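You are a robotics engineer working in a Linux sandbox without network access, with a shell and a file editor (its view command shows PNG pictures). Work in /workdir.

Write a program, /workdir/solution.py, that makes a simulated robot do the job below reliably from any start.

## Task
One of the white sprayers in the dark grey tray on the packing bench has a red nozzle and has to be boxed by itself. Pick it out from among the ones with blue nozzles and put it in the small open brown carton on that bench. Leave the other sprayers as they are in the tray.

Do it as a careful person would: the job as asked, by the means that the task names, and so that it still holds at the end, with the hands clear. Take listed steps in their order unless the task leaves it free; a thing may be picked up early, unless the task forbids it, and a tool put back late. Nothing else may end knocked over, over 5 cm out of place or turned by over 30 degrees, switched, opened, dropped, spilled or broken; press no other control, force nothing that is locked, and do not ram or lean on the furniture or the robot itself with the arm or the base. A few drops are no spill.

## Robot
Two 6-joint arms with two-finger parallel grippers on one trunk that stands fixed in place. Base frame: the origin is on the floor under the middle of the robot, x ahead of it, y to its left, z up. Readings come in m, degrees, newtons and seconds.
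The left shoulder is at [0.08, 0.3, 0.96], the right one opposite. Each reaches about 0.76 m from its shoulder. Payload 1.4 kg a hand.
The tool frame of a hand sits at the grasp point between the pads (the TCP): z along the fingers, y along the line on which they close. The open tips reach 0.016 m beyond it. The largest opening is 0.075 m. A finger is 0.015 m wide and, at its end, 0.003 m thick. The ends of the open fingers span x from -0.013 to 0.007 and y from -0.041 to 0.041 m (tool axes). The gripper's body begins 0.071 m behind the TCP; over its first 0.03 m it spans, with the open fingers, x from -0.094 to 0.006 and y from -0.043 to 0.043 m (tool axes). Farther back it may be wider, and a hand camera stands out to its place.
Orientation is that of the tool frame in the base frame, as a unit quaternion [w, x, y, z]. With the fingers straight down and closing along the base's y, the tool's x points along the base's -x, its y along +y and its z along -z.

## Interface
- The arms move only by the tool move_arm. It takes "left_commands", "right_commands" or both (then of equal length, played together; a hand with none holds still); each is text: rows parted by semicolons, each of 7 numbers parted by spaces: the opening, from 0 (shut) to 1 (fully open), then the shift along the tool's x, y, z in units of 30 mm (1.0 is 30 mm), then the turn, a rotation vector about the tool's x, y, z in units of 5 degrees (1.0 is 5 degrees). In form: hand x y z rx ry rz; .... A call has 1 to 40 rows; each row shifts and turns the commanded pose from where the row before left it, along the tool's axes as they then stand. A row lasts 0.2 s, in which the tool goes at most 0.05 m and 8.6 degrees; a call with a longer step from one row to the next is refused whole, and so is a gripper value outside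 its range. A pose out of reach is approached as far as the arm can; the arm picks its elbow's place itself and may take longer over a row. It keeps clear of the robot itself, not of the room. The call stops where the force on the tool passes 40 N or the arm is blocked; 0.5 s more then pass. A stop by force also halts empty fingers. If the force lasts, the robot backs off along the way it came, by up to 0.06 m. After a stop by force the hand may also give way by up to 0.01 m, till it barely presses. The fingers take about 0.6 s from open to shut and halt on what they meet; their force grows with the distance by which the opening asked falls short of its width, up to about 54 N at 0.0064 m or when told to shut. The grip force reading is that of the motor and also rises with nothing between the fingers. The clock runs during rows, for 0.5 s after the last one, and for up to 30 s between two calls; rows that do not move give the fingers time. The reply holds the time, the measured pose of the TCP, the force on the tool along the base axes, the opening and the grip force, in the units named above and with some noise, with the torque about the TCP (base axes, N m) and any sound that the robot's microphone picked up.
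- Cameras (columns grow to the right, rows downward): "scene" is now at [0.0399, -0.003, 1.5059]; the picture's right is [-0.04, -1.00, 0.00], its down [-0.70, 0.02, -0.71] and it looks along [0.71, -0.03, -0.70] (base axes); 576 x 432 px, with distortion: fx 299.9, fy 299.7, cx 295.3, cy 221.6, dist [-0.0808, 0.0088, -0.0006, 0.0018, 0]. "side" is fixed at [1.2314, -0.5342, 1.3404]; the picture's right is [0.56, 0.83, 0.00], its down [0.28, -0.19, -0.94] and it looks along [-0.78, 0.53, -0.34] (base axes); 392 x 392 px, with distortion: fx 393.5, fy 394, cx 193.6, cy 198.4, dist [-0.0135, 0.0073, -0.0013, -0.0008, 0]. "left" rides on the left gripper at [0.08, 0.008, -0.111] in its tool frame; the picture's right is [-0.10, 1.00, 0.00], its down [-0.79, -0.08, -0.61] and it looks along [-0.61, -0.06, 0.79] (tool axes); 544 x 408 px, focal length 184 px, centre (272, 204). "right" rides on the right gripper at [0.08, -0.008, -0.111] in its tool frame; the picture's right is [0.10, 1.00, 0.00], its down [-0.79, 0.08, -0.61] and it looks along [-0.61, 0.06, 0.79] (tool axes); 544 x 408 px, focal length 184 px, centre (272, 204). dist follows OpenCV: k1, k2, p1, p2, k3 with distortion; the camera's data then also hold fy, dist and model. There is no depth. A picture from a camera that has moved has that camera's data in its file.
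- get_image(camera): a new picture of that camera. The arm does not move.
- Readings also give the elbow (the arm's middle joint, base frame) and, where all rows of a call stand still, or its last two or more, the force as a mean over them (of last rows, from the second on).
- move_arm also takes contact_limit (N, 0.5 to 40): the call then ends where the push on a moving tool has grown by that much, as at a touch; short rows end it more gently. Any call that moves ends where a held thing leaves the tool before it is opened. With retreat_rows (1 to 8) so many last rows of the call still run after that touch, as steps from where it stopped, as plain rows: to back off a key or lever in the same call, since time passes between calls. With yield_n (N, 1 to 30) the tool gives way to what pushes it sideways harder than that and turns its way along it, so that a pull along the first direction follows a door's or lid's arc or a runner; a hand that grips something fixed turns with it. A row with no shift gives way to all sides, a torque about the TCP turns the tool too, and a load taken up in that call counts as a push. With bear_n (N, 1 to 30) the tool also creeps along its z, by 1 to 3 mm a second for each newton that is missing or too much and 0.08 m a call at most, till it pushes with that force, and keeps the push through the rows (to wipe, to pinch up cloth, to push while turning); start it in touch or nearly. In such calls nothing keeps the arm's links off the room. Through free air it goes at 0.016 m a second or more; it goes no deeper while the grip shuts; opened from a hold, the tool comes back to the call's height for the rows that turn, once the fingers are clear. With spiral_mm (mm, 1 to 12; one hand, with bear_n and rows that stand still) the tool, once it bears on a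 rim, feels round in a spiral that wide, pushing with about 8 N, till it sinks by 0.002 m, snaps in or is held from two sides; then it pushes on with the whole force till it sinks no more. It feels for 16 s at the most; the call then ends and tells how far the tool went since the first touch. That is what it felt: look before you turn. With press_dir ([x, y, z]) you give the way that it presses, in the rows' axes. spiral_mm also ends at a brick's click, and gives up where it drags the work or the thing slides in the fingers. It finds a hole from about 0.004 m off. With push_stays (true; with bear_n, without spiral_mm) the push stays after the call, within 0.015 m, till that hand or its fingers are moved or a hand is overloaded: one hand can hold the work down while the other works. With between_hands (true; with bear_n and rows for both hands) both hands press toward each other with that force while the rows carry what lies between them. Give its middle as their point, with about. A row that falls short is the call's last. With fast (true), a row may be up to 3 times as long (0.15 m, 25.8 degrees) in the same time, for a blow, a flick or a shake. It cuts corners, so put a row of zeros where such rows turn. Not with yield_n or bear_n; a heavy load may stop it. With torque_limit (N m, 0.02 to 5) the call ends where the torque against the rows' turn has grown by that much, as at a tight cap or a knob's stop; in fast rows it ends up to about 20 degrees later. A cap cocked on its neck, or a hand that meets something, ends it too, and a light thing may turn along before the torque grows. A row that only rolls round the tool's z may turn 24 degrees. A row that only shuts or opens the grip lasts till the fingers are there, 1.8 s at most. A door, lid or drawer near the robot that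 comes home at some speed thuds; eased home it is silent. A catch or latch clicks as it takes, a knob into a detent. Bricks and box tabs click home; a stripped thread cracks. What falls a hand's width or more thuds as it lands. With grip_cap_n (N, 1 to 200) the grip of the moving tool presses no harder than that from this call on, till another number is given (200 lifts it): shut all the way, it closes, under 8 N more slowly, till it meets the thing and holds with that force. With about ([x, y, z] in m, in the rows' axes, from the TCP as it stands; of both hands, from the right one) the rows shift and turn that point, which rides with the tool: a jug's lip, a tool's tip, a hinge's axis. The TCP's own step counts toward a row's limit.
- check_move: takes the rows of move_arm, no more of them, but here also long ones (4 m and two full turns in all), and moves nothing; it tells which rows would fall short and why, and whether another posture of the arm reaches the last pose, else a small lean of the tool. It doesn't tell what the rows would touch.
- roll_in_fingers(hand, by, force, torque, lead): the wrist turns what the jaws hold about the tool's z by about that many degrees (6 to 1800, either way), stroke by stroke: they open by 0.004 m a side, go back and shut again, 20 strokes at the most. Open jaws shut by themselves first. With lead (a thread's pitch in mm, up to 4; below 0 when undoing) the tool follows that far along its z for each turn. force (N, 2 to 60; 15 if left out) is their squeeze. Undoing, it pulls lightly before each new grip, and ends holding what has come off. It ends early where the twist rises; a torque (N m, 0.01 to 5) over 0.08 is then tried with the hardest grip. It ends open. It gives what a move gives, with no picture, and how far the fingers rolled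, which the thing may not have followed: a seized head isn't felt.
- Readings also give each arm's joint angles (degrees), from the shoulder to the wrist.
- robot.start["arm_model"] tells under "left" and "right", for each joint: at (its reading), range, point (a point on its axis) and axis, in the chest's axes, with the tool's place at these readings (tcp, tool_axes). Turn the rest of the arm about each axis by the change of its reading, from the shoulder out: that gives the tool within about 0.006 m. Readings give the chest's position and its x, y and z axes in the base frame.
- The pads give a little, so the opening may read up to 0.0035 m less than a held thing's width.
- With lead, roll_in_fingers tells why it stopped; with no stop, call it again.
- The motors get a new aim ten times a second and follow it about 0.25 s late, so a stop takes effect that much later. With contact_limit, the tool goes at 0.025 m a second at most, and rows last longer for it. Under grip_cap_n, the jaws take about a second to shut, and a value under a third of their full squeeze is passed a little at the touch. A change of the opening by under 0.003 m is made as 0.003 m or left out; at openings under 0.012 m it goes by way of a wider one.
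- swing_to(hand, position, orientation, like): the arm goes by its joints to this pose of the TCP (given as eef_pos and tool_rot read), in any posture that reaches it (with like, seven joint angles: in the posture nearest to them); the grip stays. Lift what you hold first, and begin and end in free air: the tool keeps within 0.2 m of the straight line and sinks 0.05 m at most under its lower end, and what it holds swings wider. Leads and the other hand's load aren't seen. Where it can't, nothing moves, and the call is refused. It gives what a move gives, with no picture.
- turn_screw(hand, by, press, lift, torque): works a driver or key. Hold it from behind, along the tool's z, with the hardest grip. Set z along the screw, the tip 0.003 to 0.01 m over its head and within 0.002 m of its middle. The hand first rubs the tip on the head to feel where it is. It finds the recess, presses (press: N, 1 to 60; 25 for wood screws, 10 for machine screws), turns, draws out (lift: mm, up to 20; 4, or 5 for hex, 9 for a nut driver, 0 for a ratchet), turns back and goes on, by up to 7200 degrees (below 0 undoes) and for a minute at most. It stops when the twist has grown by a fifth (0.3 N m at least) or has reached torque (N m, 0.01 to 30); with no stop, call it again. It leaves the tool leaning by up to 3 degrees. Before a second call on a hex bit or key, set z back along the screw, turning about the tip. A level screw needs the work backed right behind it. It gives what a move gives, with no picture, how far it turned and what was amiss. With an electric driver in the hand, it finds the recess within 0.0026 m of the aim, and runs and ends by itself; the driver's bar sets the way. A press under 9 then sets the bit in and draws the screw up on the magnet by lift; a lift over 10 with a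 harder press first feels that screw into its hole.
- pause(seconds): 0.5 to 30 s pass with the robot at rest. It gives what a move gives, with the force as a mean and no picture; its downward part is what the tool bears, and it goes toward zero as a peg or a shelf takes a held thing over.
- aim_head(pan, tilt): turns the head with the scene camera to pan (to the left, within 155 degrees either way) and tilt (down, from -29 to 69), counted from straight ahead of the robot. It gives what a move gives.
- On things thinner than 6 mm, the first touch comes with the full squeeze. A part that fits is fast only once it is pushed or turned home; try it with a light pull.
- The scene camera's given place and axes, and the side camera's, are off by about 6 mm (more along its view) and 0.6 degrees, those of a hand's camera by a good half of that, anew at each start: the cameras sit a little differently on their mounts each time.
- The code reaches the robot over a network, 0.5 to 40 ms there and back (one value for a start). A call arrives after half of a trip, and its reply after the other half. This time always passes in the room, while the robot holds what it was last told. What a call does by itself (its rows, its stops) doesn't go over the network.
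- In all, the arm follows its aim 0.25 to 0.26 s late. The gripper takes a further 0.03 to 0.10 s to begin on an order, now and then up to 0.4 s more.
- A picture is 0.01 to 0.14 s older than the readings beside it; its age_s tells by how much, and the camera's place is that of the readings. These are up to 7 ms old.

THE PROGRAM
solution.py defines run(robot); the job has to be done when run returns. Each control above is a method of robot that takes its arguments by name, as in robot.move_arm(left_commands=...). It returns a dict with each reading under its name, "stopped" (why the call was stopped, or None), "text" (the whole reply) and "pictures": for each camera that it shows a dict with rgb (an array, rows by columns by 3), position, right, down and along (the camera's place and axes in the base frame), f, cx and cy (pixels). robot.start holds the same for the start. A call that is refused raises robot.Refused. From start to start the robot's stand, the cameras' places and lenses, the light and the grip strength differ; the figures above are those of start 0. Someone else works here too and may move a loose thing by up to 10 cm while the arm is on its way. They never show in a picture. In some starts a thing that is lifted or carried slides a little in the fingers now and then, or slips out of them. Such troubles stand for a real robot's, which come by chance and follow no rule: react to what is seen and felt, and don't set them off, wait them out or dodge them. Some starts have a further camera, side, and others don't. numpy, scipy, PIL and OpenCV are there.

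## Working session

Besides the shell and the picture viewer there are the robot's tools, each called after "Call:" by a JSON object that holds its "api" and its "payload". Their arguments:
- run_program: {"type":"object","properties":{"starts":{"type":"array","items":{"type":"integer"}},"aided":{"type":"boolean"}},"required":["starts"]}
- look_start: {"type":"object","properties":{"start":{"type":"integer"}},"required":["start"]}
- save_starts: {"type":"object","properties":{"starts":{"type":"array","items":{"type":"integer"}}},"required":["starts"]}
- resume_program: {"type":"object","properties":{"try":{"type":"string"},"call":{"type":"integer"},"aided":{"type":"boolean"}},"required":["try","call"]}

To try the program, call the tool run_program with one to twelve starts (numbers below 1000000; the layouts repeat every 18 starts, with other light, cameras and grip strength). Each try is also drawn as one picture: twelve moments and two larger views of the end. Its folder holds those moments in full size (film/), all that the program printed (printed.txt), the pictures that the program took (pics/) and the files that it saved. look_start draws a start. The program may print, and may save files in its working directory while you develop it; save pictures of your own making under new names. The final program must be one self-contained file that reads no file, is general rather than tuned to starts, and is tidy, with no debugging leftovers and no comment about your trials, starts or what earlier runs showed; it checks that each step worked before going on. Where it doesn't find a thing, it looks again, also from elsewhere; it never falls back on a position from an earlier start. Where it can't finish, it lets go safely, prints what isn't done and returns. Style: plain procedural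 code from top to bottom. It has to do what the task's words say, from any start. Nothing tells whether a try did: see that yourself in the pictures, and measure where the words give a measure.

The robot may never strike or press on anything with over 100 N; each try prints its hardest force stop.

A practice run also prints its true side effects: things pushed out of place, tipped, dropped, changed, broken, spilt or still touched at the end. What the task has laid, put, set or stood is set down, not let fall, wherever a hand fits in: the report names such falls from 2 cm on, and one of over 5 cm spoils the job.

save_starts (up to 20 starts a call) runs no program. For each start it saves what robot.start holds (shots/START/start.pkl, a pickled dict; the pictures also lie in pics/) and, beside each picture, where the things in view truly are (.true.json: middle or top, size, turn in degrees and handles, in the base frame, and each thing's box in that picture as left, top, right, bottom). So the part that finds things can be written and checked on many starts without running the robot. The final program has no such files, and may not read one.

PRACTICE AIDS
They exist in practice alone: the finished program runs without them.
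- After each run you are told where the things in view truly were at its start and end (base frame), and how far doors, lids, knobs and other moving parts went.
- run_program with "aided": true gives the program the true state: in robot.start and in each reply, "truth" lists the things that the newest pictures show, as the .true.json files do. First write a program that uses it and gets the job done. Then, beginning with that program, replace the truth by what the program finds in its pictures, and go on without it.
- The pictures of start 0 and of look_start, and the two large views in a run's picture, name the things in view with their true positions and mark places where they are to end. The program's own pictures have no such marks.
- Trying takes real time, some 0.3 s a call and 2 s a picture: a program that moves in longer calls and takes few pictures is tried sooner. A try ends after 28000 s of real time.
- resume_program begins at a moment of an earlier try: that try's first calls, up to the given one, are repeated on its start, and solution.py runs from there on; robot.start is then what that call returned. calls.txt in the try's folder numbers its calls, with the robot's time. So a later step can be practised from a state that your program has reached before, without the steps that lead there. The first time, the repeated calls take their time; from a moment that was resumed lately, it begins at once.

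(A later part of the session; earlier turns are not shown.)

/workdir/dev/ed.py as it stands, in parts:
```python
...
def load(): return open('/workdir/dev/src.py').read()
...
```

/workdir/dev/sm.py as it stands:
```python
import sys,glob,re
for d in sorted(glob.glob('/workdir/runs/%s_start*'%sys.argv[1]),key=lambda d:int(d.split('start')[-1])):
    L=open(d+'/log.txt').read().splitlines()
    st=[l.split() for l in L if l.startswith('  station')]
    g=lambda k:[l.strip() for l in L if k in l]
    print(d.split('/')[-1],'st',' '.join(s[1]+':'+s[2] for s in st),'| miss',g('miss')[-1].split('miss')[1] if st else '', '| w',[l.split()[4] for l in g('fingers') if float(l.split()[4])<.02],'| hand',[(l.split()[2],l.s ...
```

Call:
{"api": "run_program", "payload": {"starts": [18,19,20,21,22,23,24,25]}}

```text
start 18: the program ran to its end; ended at 61 s after 31 calls; force stops 0; side effects: none; picture: runs/008_start18/film.png
truly, at the start (base frame, m): red tipped sprayer middle [0.571, 0.258, 0.954], turned -88.0 degrees; trigger sprayer middle [0.575, 0.371, 0.954], turned -92.0 degrees; sprayer trigger middle [0.574, 0.342, 0.921], turned to -0.0 degrees (shut 0.0, open 20.0); sprayer trigger middle [0.572, 0.229, 0.921], turned to -0.0 degrees (shut 0.0, open 20.0); small carton near flap middle [0.504, -0.11, 0.974], turned to 158.0 degrees (shut -90.0, open 158.0); trigger sprayer middle [0.575, 0.484, 0.954], turned -92.0 degrees; sprayer trigger middle [0.574, 0.455, 0.921], turned to -0.0 degrees (shut 0.0, open 20.0); trigger sprayer middle [0.639, 0.371, 0.954], turned -89.0 degrees; grey lane tray middle [0.64, 0.33, 0.894], turned -90.0 degrees; sprayer trigger middle [0.64, 0.342, 0.921], turned to -0.0 degrees (shut 0.0, open 20.0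); sprayer trigger middle [0.64, 0.229, 0.921], turned to -0.0 degrees (shut 0.0, open 20.0); trigger sprayer middle [0.639, 0.258, 0.954], turned -89.0 degrees; trigger sprayer middle [0.639, 0.484, 0.954], turned -89.0 degrees; small carton right flap middle [0.66, -0.301, 0.969], turned to 158.0 degrees (shut -90.0, open 158.0); sprayer trigger middle [0.64, 0.455, 0.921], turned to -0.0 degrees (shut 0.0, open 20.0); trigger sprayer middle [0.708, 0.371, 0.954], turned -91.0 degrees
truly, at the end (base frame, m): red tipped sprayer middle [0.644, -0.074, 0.956], turned -96.0 degrees; small open carton top [0.66, -0.11, 0.886], turned -90.0 degrees; small carton near flap middle [0.504, -0.11, 0.974], turned to 158.0 degrees (shut -90.0, open 158.0); sprayer trigger middle [0.574, 0.342, 0.921], turned to -0.0 degrees (shut 0.0, open 20.0); sprayer trigger middle [0.574, 0.455, 0.921], turned to -0.0 degrees (shut 0.0, open 20.0); trigger sprayer middle [0.575, 0.484, 0.954], turned -92.0 degrees; small carton right flap middle [0.66, -0.301, 0.969], turned to 158.0 degrees (shut -90.0, open 158.0); trigger sprayer middle [0.575, 0.371, 0.954], turned -92.0 degrees; sprayer trigger middle [0.641, -0.102, 0.923], turned to -0.0 degrees (shut 0.0, open 20.0); small open carton middle [0.66, -0.11, 0.955], turned -90.0 degrees; sprayer trigger middle [0.64, 0.342, 0.921], turned to -0.0 degrees (shut 0.0, open 20.0); sprayer trigger middle [0.64, 0.455, 0.921], turned to -0.0 degrees (shut 0.0, open 20.0); trigger sprayer middle [0.639, 0.484, 0.954], turned -89.0 degrees; trigger sprayer middle [0.639, 0.371, 0.954], turned -89.0 degrees; grey lane tray middle [0.64, 0.33, 0.894], turned -90.0 degrees; sprayer trigger middle [0.64, 0.229, 0.921], turned to -0.0 degrees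 (shut 0.0, open 20.0)
truly, parts that move: sprayer trigger turns from 0 (shut) to 20 (open) degrees: -0 at the start, -0 to -0 on the way, -0 at the end; sprayer trigger turns from 0 (shut) to 20 (open) degrees: -0 at the start, -0 to -0 on the way, -0 at the end; small carton near flap turns from -90 (shut) to 158 (open) degrees: 158 at the start, 158 to 158 on the way, 158 at the end; sprayer trigger turns from 0 (shut) to 20 (open) degrees: -0 at the start, -0 to -0 on the way, -0 at the end; sprayer trigger turns from 0 (shut) to 20 (open) degrees: -0 at the start, -0 to -0 on the way, -0 at the end; sprayer trigger turns from 0 (shut) to 20 (open) degrees: -0 at the start, -0 to -0 on the way, -0 at the end; small carton right flap turns from -90 (shut) to 158 (open) degrees: 158 at the start, 158 to 158 on the way, 158 at the end; sprayer trigger turns from 0 (shut) to 20 (open) degrees: -0 at the start, -0 to -0 on the way, -0 at the end
The red sprayer is in the carton.

start 19: the program ran to its end; ended at 61 s after 33 calls; force stops 0; side effects: none; picture: runs/008_start19/film.png
truly, at the start (base frame, m): red tipped sprayer middle [0.521, 0.258, 0.954], turned -88.0 degrees; trigger sprayer middle [0.525, 0.371, 0.954], turned -92.0 degrees; sprayer trigger middle [0.524, 0.342, 0.921], turned to -0.0 degrees (shut 0.0, open 20.0); sprayer trigger middle [0.522, 0.229, 0.921], turned to -0.0 degrees (shut 0.0, open 20.0); trigger sprayer middle [0.525, 0.484, 0.954], turned -92.0 degrees; small carton near flap middle [0.454, -0.11, 0.974], turned to 158.0 degrees (shut -90.0, open 158.0); sprayer trigger middle [0.524, 0.455, 0.921], turned to -0.0 degrees (shut 0.0, open 20.0); trigger sprayer middle [0.589, 0.371, 0.954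], turned -89.0 degrees; grey lane tray middle [0.59, 0.33, 0.894], turned -90.0 degrees; sprayer trigger middle [0.59, 0.342, 0.921], turned to -0.0 degrees (shut 0.0, open 20.0); sprayer trigger middle [0.59, 0.229, 0.921], turned to -0.0 degrees (shut 0.0, open 20.0); trigger sprayer middle [0.589, 0.258, 0.954], turned -89.0 degrees; trigger sprayer middle [0.589, 0.484, 0.954], turned -89.0 degrees; small carton right flap middle [0.61, -0.301, 0.969], turned to 158.0 degrees (shut -90.0, open 158.0); sprayer trigger middle [0.59, 0.455, 0.921], turned to -0.0 degrees (shut 0.0, open 20.0); trigger sprayer middle [0.658, 0.371, 0.954], turned -91.0 degrees
truly, at the end (base frame, m): red tipped sprayer middle [0.58, -0.15, 0.956], turned -99.0 degrees; small open carton top [0.612, -0.102, 0.886], turned -90.0 degrees; small carton near flap middle [0.456, -0.101, 0.974], turned to 158.1 degrees (shut -90.0, open 158.0); sprayer trigger middle [0.575, -0.177, 0.923], turned to -0.0 degrees (shut 0.0, open 20.0); sprayer trigger middle [0.524, 0.455, 0.921], turned to -0.0 degrees (shut 0.0, open 20.0); sprayer trigger middle [0.524, 0.342, 0.921], turned to -0.0 degrees (shut 0.0, open 20.0); trigger sprayer middle [0.525, 0.484, 0.954], turned -92.0 degrees; trigger sprayer middle [0.525, 0.371, 0.954], turned -92.0 degrees; small carton right flap middle [0.611, -0.292, 0.969], turned to 158.0 degrees (shut -90.0, open 158.0); sprayer trigger middle [0.59, 0.455, 0.921], turned to -0.0 degrees (shut 0.0, open 20.0); sprayer trigger middle [0.59, 0.342, 0.921], turned to -0.0 degrees (shut 0.0, open 20.0); trigger sprayer middle [0.589, 0.484, 0.954], turned -89.0 degrees; trigger sprayer middle [0.589, 0.371, 0.954], turned -89.0 degrees; small open carton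 middle [0.612, -0.102, 0.955], turned -90.0 degrees; grey lane tray middle [0.59, 0.33, 0.894], turned -90.0 degrees; sprayer trigger middle [0.59, 0.229, 0.921], turned to -0.0 degrees (shut 0.0, open 20.0)
truly, parts that move: sprayer trigger turns from 0 (shut) to 20 (open) degrees: -0 at the start, -0 to -0 on the way, -0 at the end; sprayer trigger turns from 0 (shut) to 20 (open) degrees: -0 at the start, -0 to -0 on the way, -0 at the end; small carton near flap turns from -90 (shut) to 158 (open) degrees: 158 at the start, 158 to 158.1 on the way, 158.1 at the end; sprayer trigger turns from 0 (shut) to 20 (open) degrees: -0 at the start, -0 to -0 on the way, -0 at the end; sprayer trigger turns from 0 (shut) to 20 (open) degrees: -0 at the start, -0 to -0 on the way, -0 at the end; sprayer trigger turns from 0 (shut) to 20 (open) degrees: -0 at the start, -0 to -0 on the way, -0 at the end; small carton right flap turns from -90 (shut) to 158 (open) degrees: 158 at the start, 158 to 158 on the way, 158 at the end; sprayer trigger turns from 0 (shut) to 20 (open) degrees: -0 at the start, -0 to -0 on the way, -0 at the end
The red sprayer is in the carton.

start 20: the program ran to its end; ended at 65 s after 35 calls; force stops 0; side effects: none; picture: runs/008_start20/film.png
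truly, at the start (base frame, m): red tipped sprayer middle [0.571, 0.208, 0.954], turned -88.0 degrees; small carton near flap middle [0.504, -0.16, 0.974], turned to 158.0 degrees (shut -90.0, open 158.0); sprayer trigger middle [0.574, 0.292, 0.921], turned to -0.0 degrees (shut 0.0, open 20.0); trigger sprayer middle [0.575, 0.321, 0.954], turned -92.0 degrees; trigger sprayer middle [0.575, 0.434, 0.954], turned -92.0 degrees; sprayer trigger middle [0.574, 0.405, 0.921], turned to -0.0 degrees (shut 0.0, open 20.0); sprayer trigger middle [0.572, 0.179, 0.921], turned to -0.0 degrees (shut 0.0, open 20.0); grey lane tray middle [0.64, 0.28, 0.894], turned -90.0 degrees; sprayer trigger middle [0.64, 0.292, 0.921], turned to -0.0 degrees (shut 0.0, open 20.0); trigger sprayer middle [0.639, 0.321, 0.954], turned -89.0 degrees; trigger sprayer middle [0.639, 0.434, 0.954], turned -89.0 degrees; sprayer trigger middle [0.64, 0.405, 0.921], turned to -0.0 degrees (shut 0.0, open 20.0); sprayer trigger middle [0.64, 0.179, 0.921], turned to -0.0 degrees (shut 0.0, open 20.0); small carton right flap middle [0.66, -0.351, 0.969], turned to 158.0 degrees (shut -90.0, open 158.0); trigger sprayer middle [0.639, 0.208, 0.954], turned -89.0 degrees; small open carton middle [0.66, -0.16, 0.955], turned -90.0 degrees
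truly, at the end (base frame, m): red tipped sprayer middle [0.611, -0.115, 0.956], turned -102.0 degrees; small open carton top [0.658, -0.153, 0.886], turned -91.0 degrees; small carton near flap middle [0.502, -0.15, 0.974], turned to 158.1 degrees (shut -90.0, open 158.0); sprayer trigger middle [0.574, 0.405, 0.921], turned to -0.0 degrees (shut 0.0, open 20.0); trigger sprayer middle [0.575, 0.434, 0.954], turned -92.0 degrees; sprayer trigger middle [0.606, -0.143, 0.923], turned to -0.0 degrees (shut 0.0, open 20.0); sprayer trigger middle [0.574, 0.292, 0.921], turned to -0.0 degrees (shut 0.0, open 20.0); trigger sprayer middle [0.575, 0.321, 0.954], turned -92.0 degrees; small carton right flap middle [0.654, -0.343, 0.969], turned to 158.0 degrees (shut -90.0, open 158.0); small open carton middle [0.658, -0.153, 0.955], turned -91.0 degrees; sprayer trigger middle [0.64, 0.405, 0.921], turned to -0.0 degrees (shut 0.0, open 20.0); trigger sprayer middle [0.639, 0.434, 0.954], turned -89.0 degrees; sprayer trigger middle [0.64, 0.292, 0.921], turned to -0.0 degrees (shut 0.0, open 20.0); trigger sprayer middle [0.639, 0.321, 0.954], turned -89.0 degrees; grey lane tray middle [0.64, 0.28, 0.894], turned -90.0 degrees; sprayer trigger middle [0.64, 0.179, 0.921], turned to -0.0 degrees (shut 0.0, open 20.0)
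truly, parts that move: small carton near flap turns from -90 (shut) to 158 (open) degrees: 158 at the start, 158 to 158.1 on the way, 158.1 at the end; sprayer trigger turns from 0 (shut) to 20 (open) degrees: -0 at the start, -0 to -0 on the way, -0 at the end; sprayer trigger turns from 0 (shut) to 20 (open) degrees: -0 at the start, -0 to -0 on the way, -0 at the end; sprayer trigger turns from 0 (shut) to 20 (open) degrees: -0 at the start, -0 to -0 on the way, -0 at the end; sprayer trigger turns from 0 (shut) to 20 (open) degrees: -0 at the start, -0 to -0 on the way, -0 at the end; sprayer trigger turns from 0 (shut) to 20 (open) degrees: -0 at the start, -0 to -0 on the way, -0 at the end; sprayer trigger turns from 0 (shut) to 20 (open) degrees: -0 at the start, -0 to -0 on the way, -0 at the end; small carton right flap turns from -90 (shut) to 158 (open) degrees: 158 at the start, 158 to 158 on the way, 158 at the end
The red sprayer is in the carton.

start 21: the program ran to its end; ended at 61 s after 31 calls; force stops 0; side effects: none; picture: runs/008_start21/film.png
truly, at the start (base frame, m): red tipped sprayer middle [0.571, 0.258, 0.954], turned -88.0 degrees; trigger sprayer middle [0.575, 0.371, 0.954], turned -92.0 degrees; sprayer trigger middle [0.574, 0.342, 0.921], turned to -0.0 degrees (shut 0.0, open 20.0); sprayer trigger middle [0.572, 0.229, 0.921], turned to -0.0 degrees (shut 0.0, open 20.0); small carton near flap middle [0.504, -0.11, 0.974], turned to 158.0 degrees (shut -90.0, open 158.0); trigger sprayer middle [0.575, 0.484, 0.954], turned -92.0 degrees; sprayer trigger middle [0.574, 0.455, 0.921], turned to -0.0 degrees (shut 0.0, open 20.0); trigger sprayer middle [0.639, 0.371, 0.954], turned -89.0 degrees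; grey lane tray middle [0.64, 0.33, 0.894], turned -90.0 degrees; sprayer trigger middle [0.64, 0.342, 0.921], turned to -0.0 degrees (shut 0.0, open 20.0); sprayer trigger middle [0.64, 0.229, 0.921], turned to -0.0 degrees (shut 0.0, open 20.0); trigger sprayer middle [0.639, 0.258, 0.954], turned -89.0 degrees; trigger sprayer middle [0.639, 0.484, 0.954], turned -89.0 degrees; small carton right flap middle [0.66, -0.301, 0.969], turned to 158.0 degrees (shut -90.0, open 158.0); sprayer trigger middle [0.64, 0.455, 0.921], turned to -0.0 degrees (shut 0.0, open 20.0); trigger sprayer middle [0.708, 0.371, 0.954], turned -91.0 degrees
truly, at the end (base frame, m): red tipped sprayer middle [0.617, -0.079, 0.956], turned -96.0 degrees; small open carton top [0.66, -0.11, 0.886], turned -90.0 degrees; small carton near flap middle [0.504, -0.11, 0.974], turned to 158.0 degrees (shut -90.0, open 158.0); sprayer trigger middle [0.574, 0.455, 0.921], turned to -0.0 degrees (shut 0.0, open 20.0); sprayer trigger middle [0.574, 0.342, 0.921], turned to -0.0 degrees (shut 0.0, open 20.0); trigger sprayer middle [0.575, 0.484, 0.954], turned -92.0 degrees; small carton right flap middle [0.66, -0.301, 0.969], turned to 158.0 degrees (shut -90.0, open 158.0); sprayer trigger middle [0.614, -0.107, 0.923], turned to -0.0 degrees (shut 0.0, open 20.0); trigger sprayer middle [0.575, 0.371, 0.954], turned -92.0 degrees; small open carton middle [0.66, -0.11, 0.955], turned -90.0 degrees; sprayer trigger middle [0.64, 0.455, 0.921], turned to -0.0 degrees (shut 0.0, open 20.0); sprayer trigger middle [0.64, 0.342, 0.921], turned to -0.0 degrees (shut 0.0, open 20.0); trigger sprayer middle [0.639, 0.484, 0.954], turned -89.0 degrees; trigger sprayer middle [0.639, 0.371, 0.954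], turned -89.0 degrees; grey lane tray middle [0.64, 0.33, 0.894], turned -90.0 degrees; sprayer trigger middle [0.64, 0.229, 0.921], turned to -0.0 degrees (shut 0.0, open 20.0)
truly, parts that move: sprayer trigger turns from 0 (shut) to 20 (open) degrees: -0 at the start, -0 to -0 on the way, -0 at the end; sprayer trigger turns from 0 (shut) to 20 (open) degrees: -0 at the start, -0 to -0 on the way, -0 at the end; small carton near flap turns from -90 (shut) to 158 (open) degrees: 158 at the start, 158 to 158 on the way, 158 at the end; sprayer trigger turns from 0 (shut) to 20 (open) degrees: -0 at the start, -0 to -0 on the way, -0 at the end; sprayer trigger turns from 0 (shut) to 20 (open) degrees: -0 at the start, -0 to -0 on the way, -0 at the end; sprayer trigger turns from 0 (shut) to 20 (open) degrees: -0 at the start, -0 to -0 on the way, -0 at the end; small carton right flap turns from -90 (shut) to 158 (open) degrees: 158 at the start, 158 to 158 on the way, 158 at the end; sprayer trigger turns from 0 (shut) to 20 (open) degrees: -0 at the start, -0 to -0 on the way, -0 at the end
The red sprayer is in the carton.

start 22: the program ran to its end; ended at 60 s after 31 calls; force stops 0; side effects: none; picture: runs/008_start22/film.png
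truly, at the start (base frame, m): red tipped sprayer middle [0.521, 0.258, 0.954], turned -88.0 degrees; trigger sprayer middle [0.525, 0.371, 0.954], turned -92.0 degrees; sprayer trigger middle [0.524, 0.342, 0.921], turned to -0.0 degrees (shut 0.0, open 20.0); sprayer trigger middle [0.522, 0.229, 0.921], turned to -0.0 degrees (shut 0.0, open 20.0); trigger sprayer middle [0.525, 0.484, 0.954], turned -92.0 degrees; small carton near flap middle [0.454, -0.11, 0.974], turned to 158.0 degrees (shut -90.0, open 158.0); sprayer trigger middle [0.524, 0.455, 0.921], turned to -0.0 degrees (shut 0.0, open 20.0); trigger sprayer middle [0.589, 0.371, 0.954], turned -89.0 degrees; grey lane tray middle [0.59, 0.33, 0.894], turned -90.0 degrees; sprayer trigger middle [0.59, 0.342, 0.921], turned to -0.0 degrees (shut 0.0, open 20.0); sprayer trigger middle [0.59, 0.229, 0.921], turned to -0.0 degrees (shut 0.0, open 20.0); trigger sprayer middle [0.589, 0.258, 0.954], turned -89.0 degrees; trigger sprayer middle [0.589, 0.484, 0.954], turned -89.0 degrees; small carton right flap middle [0.61, -0.301, 0.969], turned to 158.0 degrees (shut -90.0, open 158.0); sprayer trigger middle [0.59, 0.455, 0.921], turned to -0.0 degrees (shut 0.0, open 20.0); trigger sprayer middle [0.658, 0.371, 0.954], turned -91.0 degrees
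truly, at the end (base frame, m): red tipped sprayer middle [0.574, -0.141, 0.956], turned -110.0 degrees; small open carton top [0.61, -0.11, 0.886], turned -90.0 degrees; small carton near flap middle [0.454, -0.11, 0.974], turned to 158.0 degrees (shut -90.0, open 158.0); sprayer trigger middle [0.564, -0.167, 0.923], turned to -0.0 degrees (shut 0.0, open 20.0); small carton right flap middle [0.61, -0.301, 0.969], turned to 158.0 degrees (shut -90.0, open 158.0); sprayer trigger middle [0.524, 0.455, 0.921], turned to -0.0 degrees (shut 0.0, open 20.0); sprayer trigger middle [0.524, 0.342, 0.921], turned to -0.0 degrees (shut 0.0, open 20.0); trigger sprayer middle [0.525, 0.484, 0.954], turned -92.0 degrees; trigger sprayer middle [0.525, 0.371, 0.954], turned -92.0 degrees; small open carton middle [0.61, -0.11, 0.955], turned -90.0 degrees; sprayer trigger middle [0.59, 0.455, 0.921], turned to -0.0 degrees (shut 0.0, open 20.0); sprayer trigger middle [0.59, 0.342, 0.921], turned to -0.0 degrees (shut 0.0, open 20.0); trigger sprayer middle [0.589, 0.484, 0.954], turned -89.0 degrees; trigger sprayer middle [0.589, 0.371, 0.954], turned -89.0 degrees; grey lane tray middle [0.59, 0.33, 0.894], turned -90.0 degrees; sprayer trigger middle [0.59, 0.229, 0.921], turned to -0.0 degrees (shut 0.0, open 20.0)
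truly, parts that move: sprayer trigger turns from 0 (shut) to 20 (open) degrees: -0 at the start, -0 to -0 on the way, -0 at the end; sprayer trigger turns from 0 (shut) to 20 (open) degrees: -0 at the start, -0 to -0 on the way, -0 at the end; small carton near flap turns from -90 (shut) to 158 (open) degrees: 158 at the start, 158 to 158 on the way, 158 at the end; sprayer trigger turns from 0 (shut) to 20 (open) degrees: -0 at the start, -0 to -0 on the way, -0 at the end; sprayer trigger turns from 0 (shut) to 20 (open) degrees: -0 at the start, -0 to -0 on the way, -0 at the end; sprayer trigger turns from 0 (shut) to 20 (open) degrees: -0 at the start, -0 to -0 on the way, -0 at the end; small carton right flap turns from -90 (shut) to 158 (open) degrees: 158 at the start, 158 to 158 on the way, 158 at the end; sprayer trigger turns from 0 (shut) to 20 (open) degrees: -0 at the start, -0 to -0 on the way, -0 at the end
The red sprayer is in the carton.

start 23: the program ran to its end; ended at 61 s after 31 calls; force stops 0; side effects: none; picture: runs/008_start23/film.png
truly, at the start (base frame, m): red tipped sprayer middle [0.571, 0.208, 0.954], turned -88.0 degrees; small carton near flap middle [0.504, -0.16, 0.974], turned to 158.0 degrees (shut -90.0, open 158.0); sprayer trigger middle [0.574, 0.292, 0.921], turned to -0.0 degrees (shut 0.0, open 20.0); trigger sprayer middle [0.575, 0.321, 0.954], turned -92.0 degrees; trigger sprayer middle [0.575, 0.434, 0.954], turned -92.0 degrees; sprayer trigger middle [0.574, 0.405, 0.921], turned to -0.0 degrees (shut 0.0, open 20.0); sprayer trigger middle [0.572, 0.179, 0.921], turned to -0.0 degrees (shut 0.0, open 20.0); grey lane tray middle [0.64, 0.28, 0.894], turned -90.0 degrees;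 sprayer trigger middle [0.64, 0.292, 0.921], turned to -0.0 degrees (shut 0.0, open 20.0); trigger sprayer middle [0.639, 0.321, 0.954], turned -89.0 degrees; trigger sprayer middle [0.639, 0.434, 0.954], turned -89.0 degrees; sprayer trigger middle [0.64, 0.405, 0.921], turned to -0.0 degrees (shut 0.0, open 20.0); sprayer trigger middle [0.64, 0.179, 0.921], turned to -0.0 degrees (shut 0.0, open 20.0); small carton right flap middle [0.66, -0.351, 0.969], turned to 158.0 degrees (shut -90.0, open 158.0); trigger sprayer middle [0.639, 0.208, 0.954], turned -89.0 degrees; small open carton middle [0.66, -0.16, 0.955], turned -90.0 degrees
truly, at the end (base frame, m): red tipped sprayer middle [0.61, -0.121, 0.956], turned -102.0 degrees; small open carton top [0.66, -0.16, 0.886], turned -90.0 degrees; small carton near flap middle [0.504, -0.16, 0.974], turned to 158.0 degrees (shut -90.0, open 158.0); sprayer trigger middle [0.605, -0.149, 0.923], turned to -0.0 degrees (shut 0.0, open 20.0); sprayer trigger middle [0.574, 0.405, 0.921], turned to -0.0 degrees (shut 0.0, open 20.0); small carton right flap middle [0.66, -0.351, 0.969], turned to 158.0 degrees (shut -90.0, open 158.0); trigger sprayer middle [0.575, 0.434, 0.954], turned -92.0 degrees; sprayer trigger middle [0.574, 0.292, 0.921], turned to -0.0 degrees (shut 0.0, open 20.0); small open carton middle [0.66, -0.16, 0.955], turned -90.0 degrees; trigger sprayer middle [0.575, 0.321, 0.954], turned -92.0 degrees; sprayer trigger middle [0.64, 0.405, 0.921], turned to -0.0 degrees (shut 0.0, open 20.0); trigger sprayer middle [0.639, 0.434, 0.954], turned -89.0 degrees; sprayer trigger middle [0.64, 0.292, 0.921], turned to -0.0 degrees (shut 0.0, open 20.0); trigger sprayer middle [0.639, 0.321, 0.954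], turned -89.0 degrees
truly, parts that move: small carton near flap turns from -90 (shut) to 158 (open) degrees: 158 at the start, 158 to 158 on the way, 158 at the end; sprayer trigger turns from 0 (shut) to 20 (open) degrees: -0 at the start, -0 to -0 on the way, -0 at the end; sprayer trigger turns from 0 (shut) to 20 (open) degrees: -0 at the start, -0 to -0 on the way, -0 at the end; sprayer trigger turns from 0 (shut) to 20 (open) degrees: -0 at the start, -0 to -0 on the way, -0 at the end; sprayer trigger turns from 0 (shut) to 20 (open) degrees: -0 at the start, -0 to -0 on the way, -0 at the end; sprayer trigger turns from 0 (shut) to 20 (open) degrees: -0 at the start, -0 to -0 on the way, -0 at the end; sprayer trigger turns from 0 (shut) to 20 (open) degrees: -0 at the start, -0 to -0 on the way, -0 at the end; small carton right flap turns from -90 (shut) to 158 (open) degrees: 158 at the start, 158 to 158 on the way, 158 at the end
The red sprayer is in the carton.

start 24: the program ran to its end; ended at 61 s after 31 calls; force stops 0; side effects: none; picture: runs/008_start24/film.png
truly, at the start (base frame, m): red tipped sprayer middle [0.571, 0.258, 0.954], turned -88.0 degrees; trigger sprayer middle [0.575, 0.371, 0.954], turned -92.0 degrees; sprayer trigger middle [0.574, 0.342, 0.921], turned to -0.0 degrees (shut 0.0, open 20.0); sprayer trigger middle [0.572, 0.229, 0.921], turned to -0.0 degrees (shut 0.0, open 20.0); small carton near flap middle [0.504, -0.11, 0.974], turned to 158.0 degrees (shut -90.0, open 158.0); trigger sprayer middle [0.575, 0.484, 0.954], turned -92.0 degrees; sprayer trigger middle [0.574, 0.455, 0.921], turned to -0.0 degrees (shut 0.0, open 20.0); trigger sprayer middle [0.639, 0.371, 0.954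], turned -89.0 degrees; grey lane tray middle [0.64, 0.33, 0.894], turned -90.0 degrees; sprayer trigger middle [0.64, 0.342, 0.921], turned to -0.0 degrees (shut 0.0, open 20.0); sprayer trigger middle [0.64, 0.229, 0.921], turned to -0.0 degrees (shut 0.0, open 20.0); trigger sprayer middle [0.639, 0.258, 0.954], turned -89.0 degrees; trigger sprayer middle [0.639, 0.484, 0.954], turned -89.0 degrees; small carton right flap middle [0.66, -0.301, 0.969], turned to 158.0 degrees (shut -90.0, open 158.0); sprayer trigger middle [0.64, 0.455, 0.921], turned to -0.0 degrees (shut 0.0, open 20.0); trigger sprayer middle [0.708, 0.371, 0.954], turned -91.0 degrees
truly, at the end (base frame, m): red tipped sprayer middle [0.637, -0.079, 0.956], turned -99.0 degrees; small open carton top [0.66, -0.11, 0.886], turned -90.0 degrees; small carton near flap middle [0.504, -0.11, 0.974], turned to 158.0 degrees (shut -90.0, open 158.0); sprayer trigger middle [0.574, 0.455, 0.921], turned to -0.0 degrees (shut 0.0, open 20.0); sprayer trigger middle [0.574, 0.342, 0.921], turned to -0.0 degrees (shut 0.0, open 20.0); trigger sprayer middle [0.575, 0.484, 0.954], turned -92.0 degrees; small carton right flap middle [0.66, -0.301, 0.969], turned to 158.0 degrees (shut -90.0, open 158.0); trigger sprayer middle [0.575, 0.371, 0.954], turned -92.0 degrees; sprayer trigger middle [0.632, -0.107, 0.923], turned to -0.0 degrees (shut 0.0, open 20.0); small open carton middle [0.66, -0.11, 0.955], turned -90.0 degrees; sprayer trigger middle [0.64, 0.455, 0.921], turned to -0.0 degrees (shut 0.0, open 20.0); sprayer trigger middle [0.64, 0.342, 0.921], turned to -0.0 degrees (shut 0.0, open 20.0); trigger sprayer middle [0.639, 0.484, 0.954], turned -89.0 degrees; trigger sprayer middle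 [0.639, 0.371, 0.954], turned -89.0 degrees; grey lane tray middle [0.64, 0.33, 0.894], turned -90.0 degrees; sprayer trigger middle [0.64, 0.229, 0.921], turned to -0.0 degrees (shut 0.0, open 20.0)
truly, parts that move: sprayer trigger turns from 0 (shut) to 20 (open) degrees: -0 at the start, -0 to -0 on the way, -0 at the end; sprayer trigger turns from 0 (shut) to 20 (open) degrees: -0 at the start, -0 to -0 on the way, -0 at the end; small carton near flap turns from -90 (shut) to 158 (open) degrees: 158 at the start, 158 to 158 on the way, 158 at the end; sprayer trigger turns from 0 (shut) to 20 (open) degrees: -0 at the start, -0 to -0 on the way, -0 at the end; sprayer trigger turns from 0 (shut) to 20 (open) degrees: -0 at the start, -0 to -0 on the way, -0 at the end; sprayer trigger turns from 0 (shut) to 20 (open) degrees: -0 at the start, -0 to -0 on the way, -0 at the end; small carton right flap turns from -90 (shut) to 158 (open) degrees: 158 at the start, 158 to 158 on the way, 158 at the end; sprayer trigger turns from 0 (shut) to 20 (open) degrees: -0 at the start, -0 to -0 on the way, -0 at the end
The red sprayer is in the carton.

start 25: the program ran to its end; ended at 64 s after 33 calls; force stops 0; side effects: none; picture: runs/008_start25/film.png
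truly, at the start (base frame, m): red tipped sprayer middle [0.521, 0.258, 0.954], turned -88.0 degrees; trigger sprayer middle [0.525, 0.371, 0.954], turned -92.0 degrees; sprayer trigger middle [0.524, 0.342, 0.921], turned to -0.0 degrees (shut 0.0, open 20.0); sprayer trigger middle [0.522, 0.229, 0.921], turned to -0.0 degrees (shut 0.0, open 20.0); trigger sprayer middle [0.525, 0.484, 0.954], turned -92.0 degrees; small carton near flap middle [0.454, -0.11, 0.974], turned to 158.0 degrees (shut -90.0, open 158.0); sprayer trigger middle [0.524, 0.455, 0.921], turned to -0.0 degrees (shut 0.0, open 20.0); trigger sprayer middle [0.589, 0.371, 0.954], turned -89.0 degrees; grey lane tray middle [0.59, 0.33, 0.894], turned -90.0 degrees; sprayer trigger middle [0.59, 0.342, 0.921], turned to -0.0 degrees (shut 0.0, open 20.0); sprayer trigger middle [0.59, 0.229, 0.921], turned to -0.0 degrees (shut 0.0, open 20.0); trigger sprayer middle [0.589, 0.258, 0.954], turned -89.0 degrees; trigger sprayer middle [0.589, 0.484, 0.954], turned -89.0 degrees; small carton right flap middle [0.61, -0.301, 0.969], turned to 158.0 degrees (shut -90.0, open 158.0); sprayer trigger middle [0.59, 0.455, 0.921], turned to -0.0 degrees (shut 0.0, open 20.0); trigger sprayer middle [0.658, 0.371, 0.954], turned -91.0 degrees
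truly, at the end (base frame, m): red tipped sprayer middle [0.609, -0.147, 0.956], turned -87.0 degrees; small carton near flap middle [0.454, -0.11, 0.974], turned to 158.0 degrees (shut -90.0, open 158.0); sprayer trigger middle [0.524, 0.342, 0.921], turned to -0.0 degrees (shut 0.0, open 20.0); sprayer trigger middle [0.524, 0.455, 0.921], turned to -0.0 degrees (shut 0.0, open 20.0); trigger sprayer middle [0.525, 0.484, 0.954], turned -92.0 degrees; small carton right flap middle [0.61, -0.301, 0.969], turned to 158.0 degrees (shut -90.0, open 158.0); trigger sprayer middle [0.525, 0.371, 0.954], turned -92.0 degrees; sprayer trigger middle [0.611, -0.175, 0.923], turned to -0.0 degrees (shut 0.0, open 20.0); small open carton middle [0.61, -0.11, 0.955], turned -90.0 degrees; sprayer trigger middle [0.59, 0.342, 0.921], turned to -0.0 degrees (shut 0.0, open 20.0); sprayer trigger middle [0.59, 0.455, 0.921], turned to -0.0 degrees (shut 0.0, open 20.0); trigger sprayer middle [0.589, 0.484, 0.954], turned -89.0 degrees; trigger sprayer middle [0.589, 0.371, 0.954], turned -89.0 degrees; grey lane tray middle [0.59, 0.33, 0.894], turned -90.0 degrees; sprayer trigger middle [0.59, 0.229, 0.921], turned to -0.0 degrees (shut 0.0, open 20.0); trigger sprayer middle [0.589, 0.258, 0.954], turned -89.0 degrees
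truly, parts that move: sprayer trigger turns from 0 (shut) to 20 (open) degrees: -0 at the start, -0 to -0 on the way, -0 at the end; sprayer trigger turns from 0 (shut) to 20 (open) degrees: -0 at the start, -0 to -0 on the way, -0 at the end; small carton near flap turns from -90 (shut) to 158 (open) degrees: 158 at the start, 158 to 158 on the way, 158 at the end; sprayer trigger turns from 0 (shut) to 20 (open) degrees: -0 at the start, -0 to -0 on the way, -0 at the end; sprayer trigger turns from 0 (shut) to 20 (open) degrees: -0 at the start, -0 to -0 on the way, -0 at the end; sprayer trigger turns from 0 (shut) to 20 (open) degrees: -0 at the start, -0 to -0 on the way, -0 at the end; small carton right flap turns from -90 (shut) to 158 (open) degrees: 158 at the start, 158 to 158 on the way, 158 at the end; sprayer trigger turns from 0 (shut) to 20 (open) degrees: -0 at the start, -0 to -0 on the way, -0 at the end
The red sprayer is in the carton.
```

```bash
cd /workdir
python3 dev/sm.py 008 | cut -c1-420; for s in 19 20; do echo; grep -v "square\|gaps" runs/008_start$s/log.txt | sed -n '/offset/,$p' | cut -c1-170; done
```

```text
008_start18 st 0:2.10 1:2.05 2:2.02 3:1.94 | miss  [2, 0, -1] | w ['0.0025'] | hand [('1.76', ' [5, -1, -3] turned [3.0, 0.1, 1.9]'), ('1.99', ' [5, 0, -3] turned [1.1, 0.6, 4.1]')] | off ['[0, -8, -7]'] | final '1.56', ['cpu 9.154675373'] [] The red sprayer is in the carton.
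008_start19 st 0:2.22 1:2.15 2:2.12 3:2.04 | miss  [-1, -1, 2] | w ['0.0031', '0.0082'] | hand [('1.89', ' [-1, 1, -1] turned [1.3, 1.9, 1.1]'), ('1.86', ' [-1, 1, -1] turned [-2.7, -0.3, -4.3]')] | off ['[6, -7, -6]'] | final '2.31', ['cpu 9.493073165'] [] The red sprayer is in the carton.
008_start20 st 0:2.22 1:2.08 2:2.07 3:1.99 | miss  [1, -1, -1] | w ['0.0018', '0.0075'] | hand [('1.81', ' [1, -1, -5] turned [4.1, 2.6, 2.5]'), ('1.88', ' [2, 0, -5] turned [-0.0, 0.2, 1.2]')] | off ['[15, -2, -17]'] | final '1.78', ['cpu 9.455593269000001'] [] The red sprayer is in the carton.
008_start21 st 0:2.21 1:2.16 2:2.09 3:2.02 | miss  [2, -1, 0] | w ['0.0026'] | hand [('1.84', ' [5, 0, -2] turned [2.5, -0.3, 1.7]'), ('1.93', ' [6, 0, -2] turned [-3.3, 0.2, -0.9]')] | off ['[4, -4, -15]'] | final '1.85', ['cpu 9.548306836999998'] [] The red sprayer is in the carton.
008_start22 st 0:2.17 1:2.11 2:2.06 3:2.02 | miss  [1, -1, 0] | w ['0.0022'] | hand [('1.80', ' [6, -2, -2] turned [2.2, 0.9, 2.4]'), ('2.03', ' [8, -1, -1] turned [-1.5, 0.4, 1.3]')] | off ['[-1, -4, -1]'] | final '2.25', ['cpu 9.486311255999999'] [] The red sprayer is in the carton.
008_start23 st 0:2.20 1:2.13 2:2.06 3:2.01 | miss  [1, 2, -1] | w ['0.0032'] | hand [('1.87', ' [1, 1, -3] turned [1.7, 2.1, -0.3]'), ('1.94', ' [2, 1, -3] turned [1.3, -0.4, 1.9]')] | off ['[2, -1, -7]'] | final '1.83', ['cpu 9.356583207000002'] [] The red sprayer is in the carton.
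008_start24 st 0:2.23 1:2.14 2:2.11 3:2.04 | miss  [0, 0, 0] | w ['0.0032'] | hand [('1.76', ' [-3, 0, -4] turned [3.2, 2.8, 0.9]'), ('1.90', ' [-1, 0, -4] turned [2.8, -0.2, 5.0]')] | off ['[-18, -7, 14]'] | final '1.66', ['cpu 9.344708251'] [] The red sprayer is in the carton.
008_start25 st 0:2.11 1:2.01 2:2.02 3:1.99 | miss  [1, 0, 0] | w ['0.0023'] | hand [('1.86', ' [3, 1, -2] turned [-0.3, -0.5, -0.8]'), ('1.93', ' [5, 2, -1] turned [-0.1, -0.6, 1.0]')] | off ['[-6, 2, -4]'] | final '1.55', ['cpu 10.183654471'] [] The red sprayer is in the carton.

  offset [6, -7, -6]
move t 26.3 [521, 326, 1076] off [1, 0, -9] [-0.3, 1.1, -0.0] F [-0.1, -0.7, -2.7] w 0.0031 24.9  reach 152
  #17 left
  in hand 1.89 [520, 230, 969] [92.2, 2.3, 2.8] pinch [-1, 1, -1] turned [1.3, 1.9, 1.1]
  plan [-54, -62] [68.  6.] [-10, 18] [  6.  -6. -10.] 31 [29, 25, 30]
move t 31.4 [559, -61, 1199] off [-2, 0, 1] [0.3, -0.3, 0.2] F [-9.1, 6.2, -5.9] w 0.0031 25.1  reach 31
  #19 left
  in hand 1.86 [545, -150, 1095] [69.3, -3.2, -12.0] pinch [-1, 1, -1] turned [-2.7, -0.3, -4.3]
  plan [-49, -63] [69.  6.] [-18, 21] [  5.  -6. -10.] 30 [28, 25, 27]
move t 34.7 [588, -90, 1067] off [-2, 5, -4] [0.6, 0.7, 0.6] F [-5.8, 4.5, -2.3] w 0.0031 25.0  reach 35
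move t 36.0 [596, -99, 1033] off [1, 3, 8] [-0.2, -0.8, 0.5] F [-11.0, 7.5, -3.1] w 0.0031 25.3  reach 34
move t 36.8 [595, -101, 1027] off [2, 3, 14] [-0.7, -1.2, 0.3] F [-5.9, 3.7, 0.4] w 0.0031 25.4  reach 36
move t 37.5 [594, -102, 1021] off [5, 1, 16] [-1.7, -1.7, 0.4] F [5.6, -2.8, 2.6] w 0.0031 25.2  reach 39
move t 38.2 [592, -100, 1018] off [7, -1, 17] [-2.3, -2.1, 0.4] F [5.8, -2.6, 3.7] w 0.0031 24.9  reach 42
fingers t 39.5 w 0.0082 0.1 None
  let down 2 [ 3. -1.  1.] [18, 22]
move t 41.7 [620, -51, 1040] off [-2, -2, -10] [-2.2, -1.1, -0.2] F [3.8, -2.2, -2.0] w 0.0301 0.0  reach 29
move t 46.6 [300, 402, 1140] off [-5, 3, -29] [-2.0, -2.3, 0.7] F [1.7, -1.4, 0.7] w 0.0301 0.0  reach 44
  #29 scene
  carton 0.58 [610, -97, 886] -1.1
move t 53.3 [487, -107, 1107] off [-3, 5, -1] [-2.8, -2.4, 0.9] F [-6.0, 8.9, -5.6] w 0.0301 0.0  reach 22
  #31 left
  search [('2.31', [569, -177, 921], [81.0, -0.6, 0.2]), ('1.54', [568, -180, 918], [117.9, -0.6, -2.0]), ('1.49', [584, -194, 903], [75.2, 1.2, 89.1])]
move t 59.7 [300, 403, 1141] off [-7, 3, -34] [-1.8, -2.4, 0.7] F [0.2, -0.9, -4.9] w 0.0301 0.1  reach 37
move t 61.0 [300, 403, 1141] off [-7, 2, -34] [-2.2, -2.3, 0.6] F [-2.6, 0.4, -4.3] w 0.0301 0.0  reach 109
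cpu 9.493073165

  offset [15, -2, -17]
move t 28.0 [576, 267, 1083] off [0, 1, -11] [-0.2, 1.3, 0.1] F [-0.7, -0.3, -3.7] w 0.0018 28.5  reach 131
  #18 left
  in hand 1.81 [569, 176, 970] [95.5, 0.9, 5.2] pinch [1, -1, -5] turned [4.1, 2.6, 2.5]
  plan [-74, 7] [84. 16.] [-4, 22] [  5. -11. -13.] 22 [30, 17, 20]
move t 32.7 [572, -53, 1214] off [-2, 4, -1] [0.3, 0.8, -0.2] F [-7.0, 5.8, -5.0] w 0.0018 28.0  reach 38
  #20 left
  in hand 1.88 [587, -125, 1099] [89.9, -7.6, -13.1] pinch [2, 0, -5] turned [-0.0, 0.2, 1.2]
  plan [-74, 7] [86. 15.] [-6, 23] [  5. -11. -12.] 22 [30, 17, 20]
move t 35.9 [598, -87, 1085] off [1, 6, 2] [0.0, -0.4, 0.6] F [-11.6, 8.5, -5.5] w 0.0018 28.6  reach 34
move t 37.3 [605, -97, 1053] off [0, 4, 9] [-0.8, -0.9, 0.5] F [-12.6, 8.5, -4.9] w 0.0018 28.0  reach 27
move t 38.1 [606, -100, 1045] off [0, 4, 17] [-1.0, -1.3, 0.5] F [-0.1, 1.7, 1.4] w 0.0018 28.4  reach 29
move t 38.8 [605, -100, 1038] off [3, 2, 23] [-1.6, -2.2, 0.3] F [3.5, -1.1, 5.1] w 0.0018 28.7  reach 32
move t 39.5 [603, -99, 1032] off [6, -1, 26] [-2.9, -3.1, 0.6] F [7.2, -4.3, 4.4] w 0.0018 28.8  reach 37
fingers t 40.9 w 0.0075 0.0 None
  let down 25 [-1. -1. -1.] [12, 50]
move t 43.6 [611, -20, 1064] off [-1, -4, -6] [-3.2, -3.0, 0.6] F [9.7, -5.4, 0.5] w 0.0297 0.1  reach 39
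move t 48.4 [301, 399, 1145] off [-9, 4, -40] [-2.4, -3.5, 0.6] F [3.2, -0.2, 4.5] w 0.0297 0.1  reach 82
move t 49.7 [301, 399, 1145] off [-10, 3, -44] [-3.2, -3.4, 0.8] F [-1.5, -0.6, -5.6] w 0.0297 0.2  reach 112
  #31 scene
  carton 0.59 [652, -157, 892] -2.1
move t 56.8 [494, -171, 1127] off [-5, 9, 4] [-3.3, -3.4, 1.1] F [3.3, -2.0, 2.0] w 0.0297 0.1  reach 29
  #33 left
  search [('1.78', [604, -145, 925], [77.5, 0.3, -1.5]), ('1.63', [604, -140, 925], [101.2, -0.4, -1.4]), ('1.53', [606, -144, 923], [-175.4, 0.7, 1.1])]
move t 63.6 [301, 396, 1142] off [-9, 1, -42] [-2.8, -3.1, 0.6] F [-0.4, -2.2, -3.6] w 0.0297 0.1  reach 52
move t 64.9 [301, 396, 1142] off [-9, 2, -44] [-2.9, -3.4, 0.5] F [-2.2, -1.8, -4.9] w 0.0297 0.0  reach 108
cpu 9.455593269000001
```

```bash
cd /workdir/dev; cat > tq.py <<'E'
exec(open('../solution.py').read())
import sys
KEYS={'stopped','text','pictures','truth'}
base=None
for s,c in ((19,(.61,-.11)),(20,(.66,-.16))):
    L=pickle.load(open(f'../runs/008_start{s}/log.pkl','rb'))
    base=set(L[1][2])
    for i,(k,kw,r) in enumerate(L):
        if k=='move_arm' and 33<r['time_s']<45:
            print(s,i,r['time_s'],r['left_joint angles'],r['left_moment'],r['left_elbow'],[l for l in r['text'].splitlines() if l.split(':')[0] not in base])
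E
python3 tq.py | cut -c1-400; ls ../runs/008_start20/film; cat ../runs/008_start20/calls.txt | sed -n 20,30p
```

```text
19 20 34.7 [30.2, 40.8, 0.0, 60.0, 14.8, 80.9, 76.6] [0.05, 0.09, 0.06] [0.2261, 0.203, 1.1599] []
19 21 36.0 [30.5, 46.0, 0.0, 55.5, 15.0, 80.5, 75.5] [-0.02, -0.09, 0.05] [0.2411, 0.194, 1.1432] []
19 22 36.8 [30.6, 46.0, 0.0, 56.0, 13.8, 80.4, 75.6] [0.05, 0.05, 0.08] [0.2412, 0.1929, 1.143] []
19 23 37.5 [30.7, 46.0, 0.0, 57.8, 10.9, 80.3, 76.2] [-0.04, 0.12, 0.01] [0.2412, 0.1929, 1.143] []
19 24 38.2 [30.7, 45.7, 0.0, 59.4, 8.9, 80.2, 76.5] [-0.15, 0.09, -0.01] [0.2401, 0.1931, 1.1438] []
19 25 39.5 [30.6, 45.7, 0.0, 59.4, 8.9, 80.2, 76.6] [-0.06, -0.03, -0.06] [0.24, 0.1941, 1.1441] ['left_mean force: [-2.71, 1.76, -0.96]', "left hand out of reach, approached as far as the arm can: row 1 (row 1: the arm can't take that pose from this posture; short by 0.0 m and 3.0 degrees)", 'right_mean force: [-0.12, 0.09, -0.22]']
19 26 41.7 [25.5, 44.9, 0.0, 59.7, 12.0, 77.1, 71.8] [-0.06, 0.05, 0.03] [0.2459, 0.211, 1.1473] []
20 21 35.9 [33.0, 40.0, 0.0, 56.8, 15.3, 95.2, 69.8] [-0.02, 0.0, 0.01] [0.2189, 0.1969, 1.1622] []
20 22 37.3 [33.4, 44.6, 0.0, 52.7, 17.0, 94.9, 69.3] [-0.09, -0.05, 0.03] [0.2311, 0.1871, 1.1481] []
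20 23 38.1 [33.7, 45.0, 0.0, 52.4, 16.4, 95.0, 69.4] [0.0, 0.06, -0.03] [0.232, 0.185, 1.147] []
20 24 38.8 [33.8, 45.2, 0.0, 53.4, 14.1, 95.0, 69.4] [0.04, 0.14, -0.07] [0.2319, 0.1849, 1.1461] []
20 25 39.5 [33.8, 44.7, 0.0, 56.2, 10.3, 95.0, 69.9] [-0.01, 0.1, -0.07] [0.2311, 0.1861, 1.1479] []
20 26 40.9 [33.7, 44.7, 0.0, 56.3, 9.9, 95.0, 69.9] [-0.05, 0.0, 0.0] [0.2311, 0.1861, 1.1479] ['left_mean force: [-2.95, 2.1, -1.1]', "left hand out of reach, approached as far as the arm can: row 1 (row 1: the arm can't take that pose from this posture; short by 0.0 m and 4.0 degrees)", 'right_mean force: [0.27, -0.18, 0.24]']
20 27 43.6 [25.9, 33.8, 0.0, 76.0, -0.3, 86.5, 67.0] [-0.04, 0.01, 0.12] [0.2097, 0.2269, 1.179] []
00_0s.png
01_4s.png
02_12s.png
03_17s.png
04_26s.png
05_33s.png
06_44s.png
07_50s.png
08_51s.png
09_57s.png
10_64s.png
11_65s.png
20 32.7 s get_image
21 35.9 s move_arm
22 37.3 s move_arm
23 38.1 s move_arm
24 38.8 s move_arm
25 39.5 s move_arm
26 40.9 s move_arm
27 43.6 s move_arm
28 48.4 s move_arm
29 49.7 s move_arm
30 50.7 s aim_head
```

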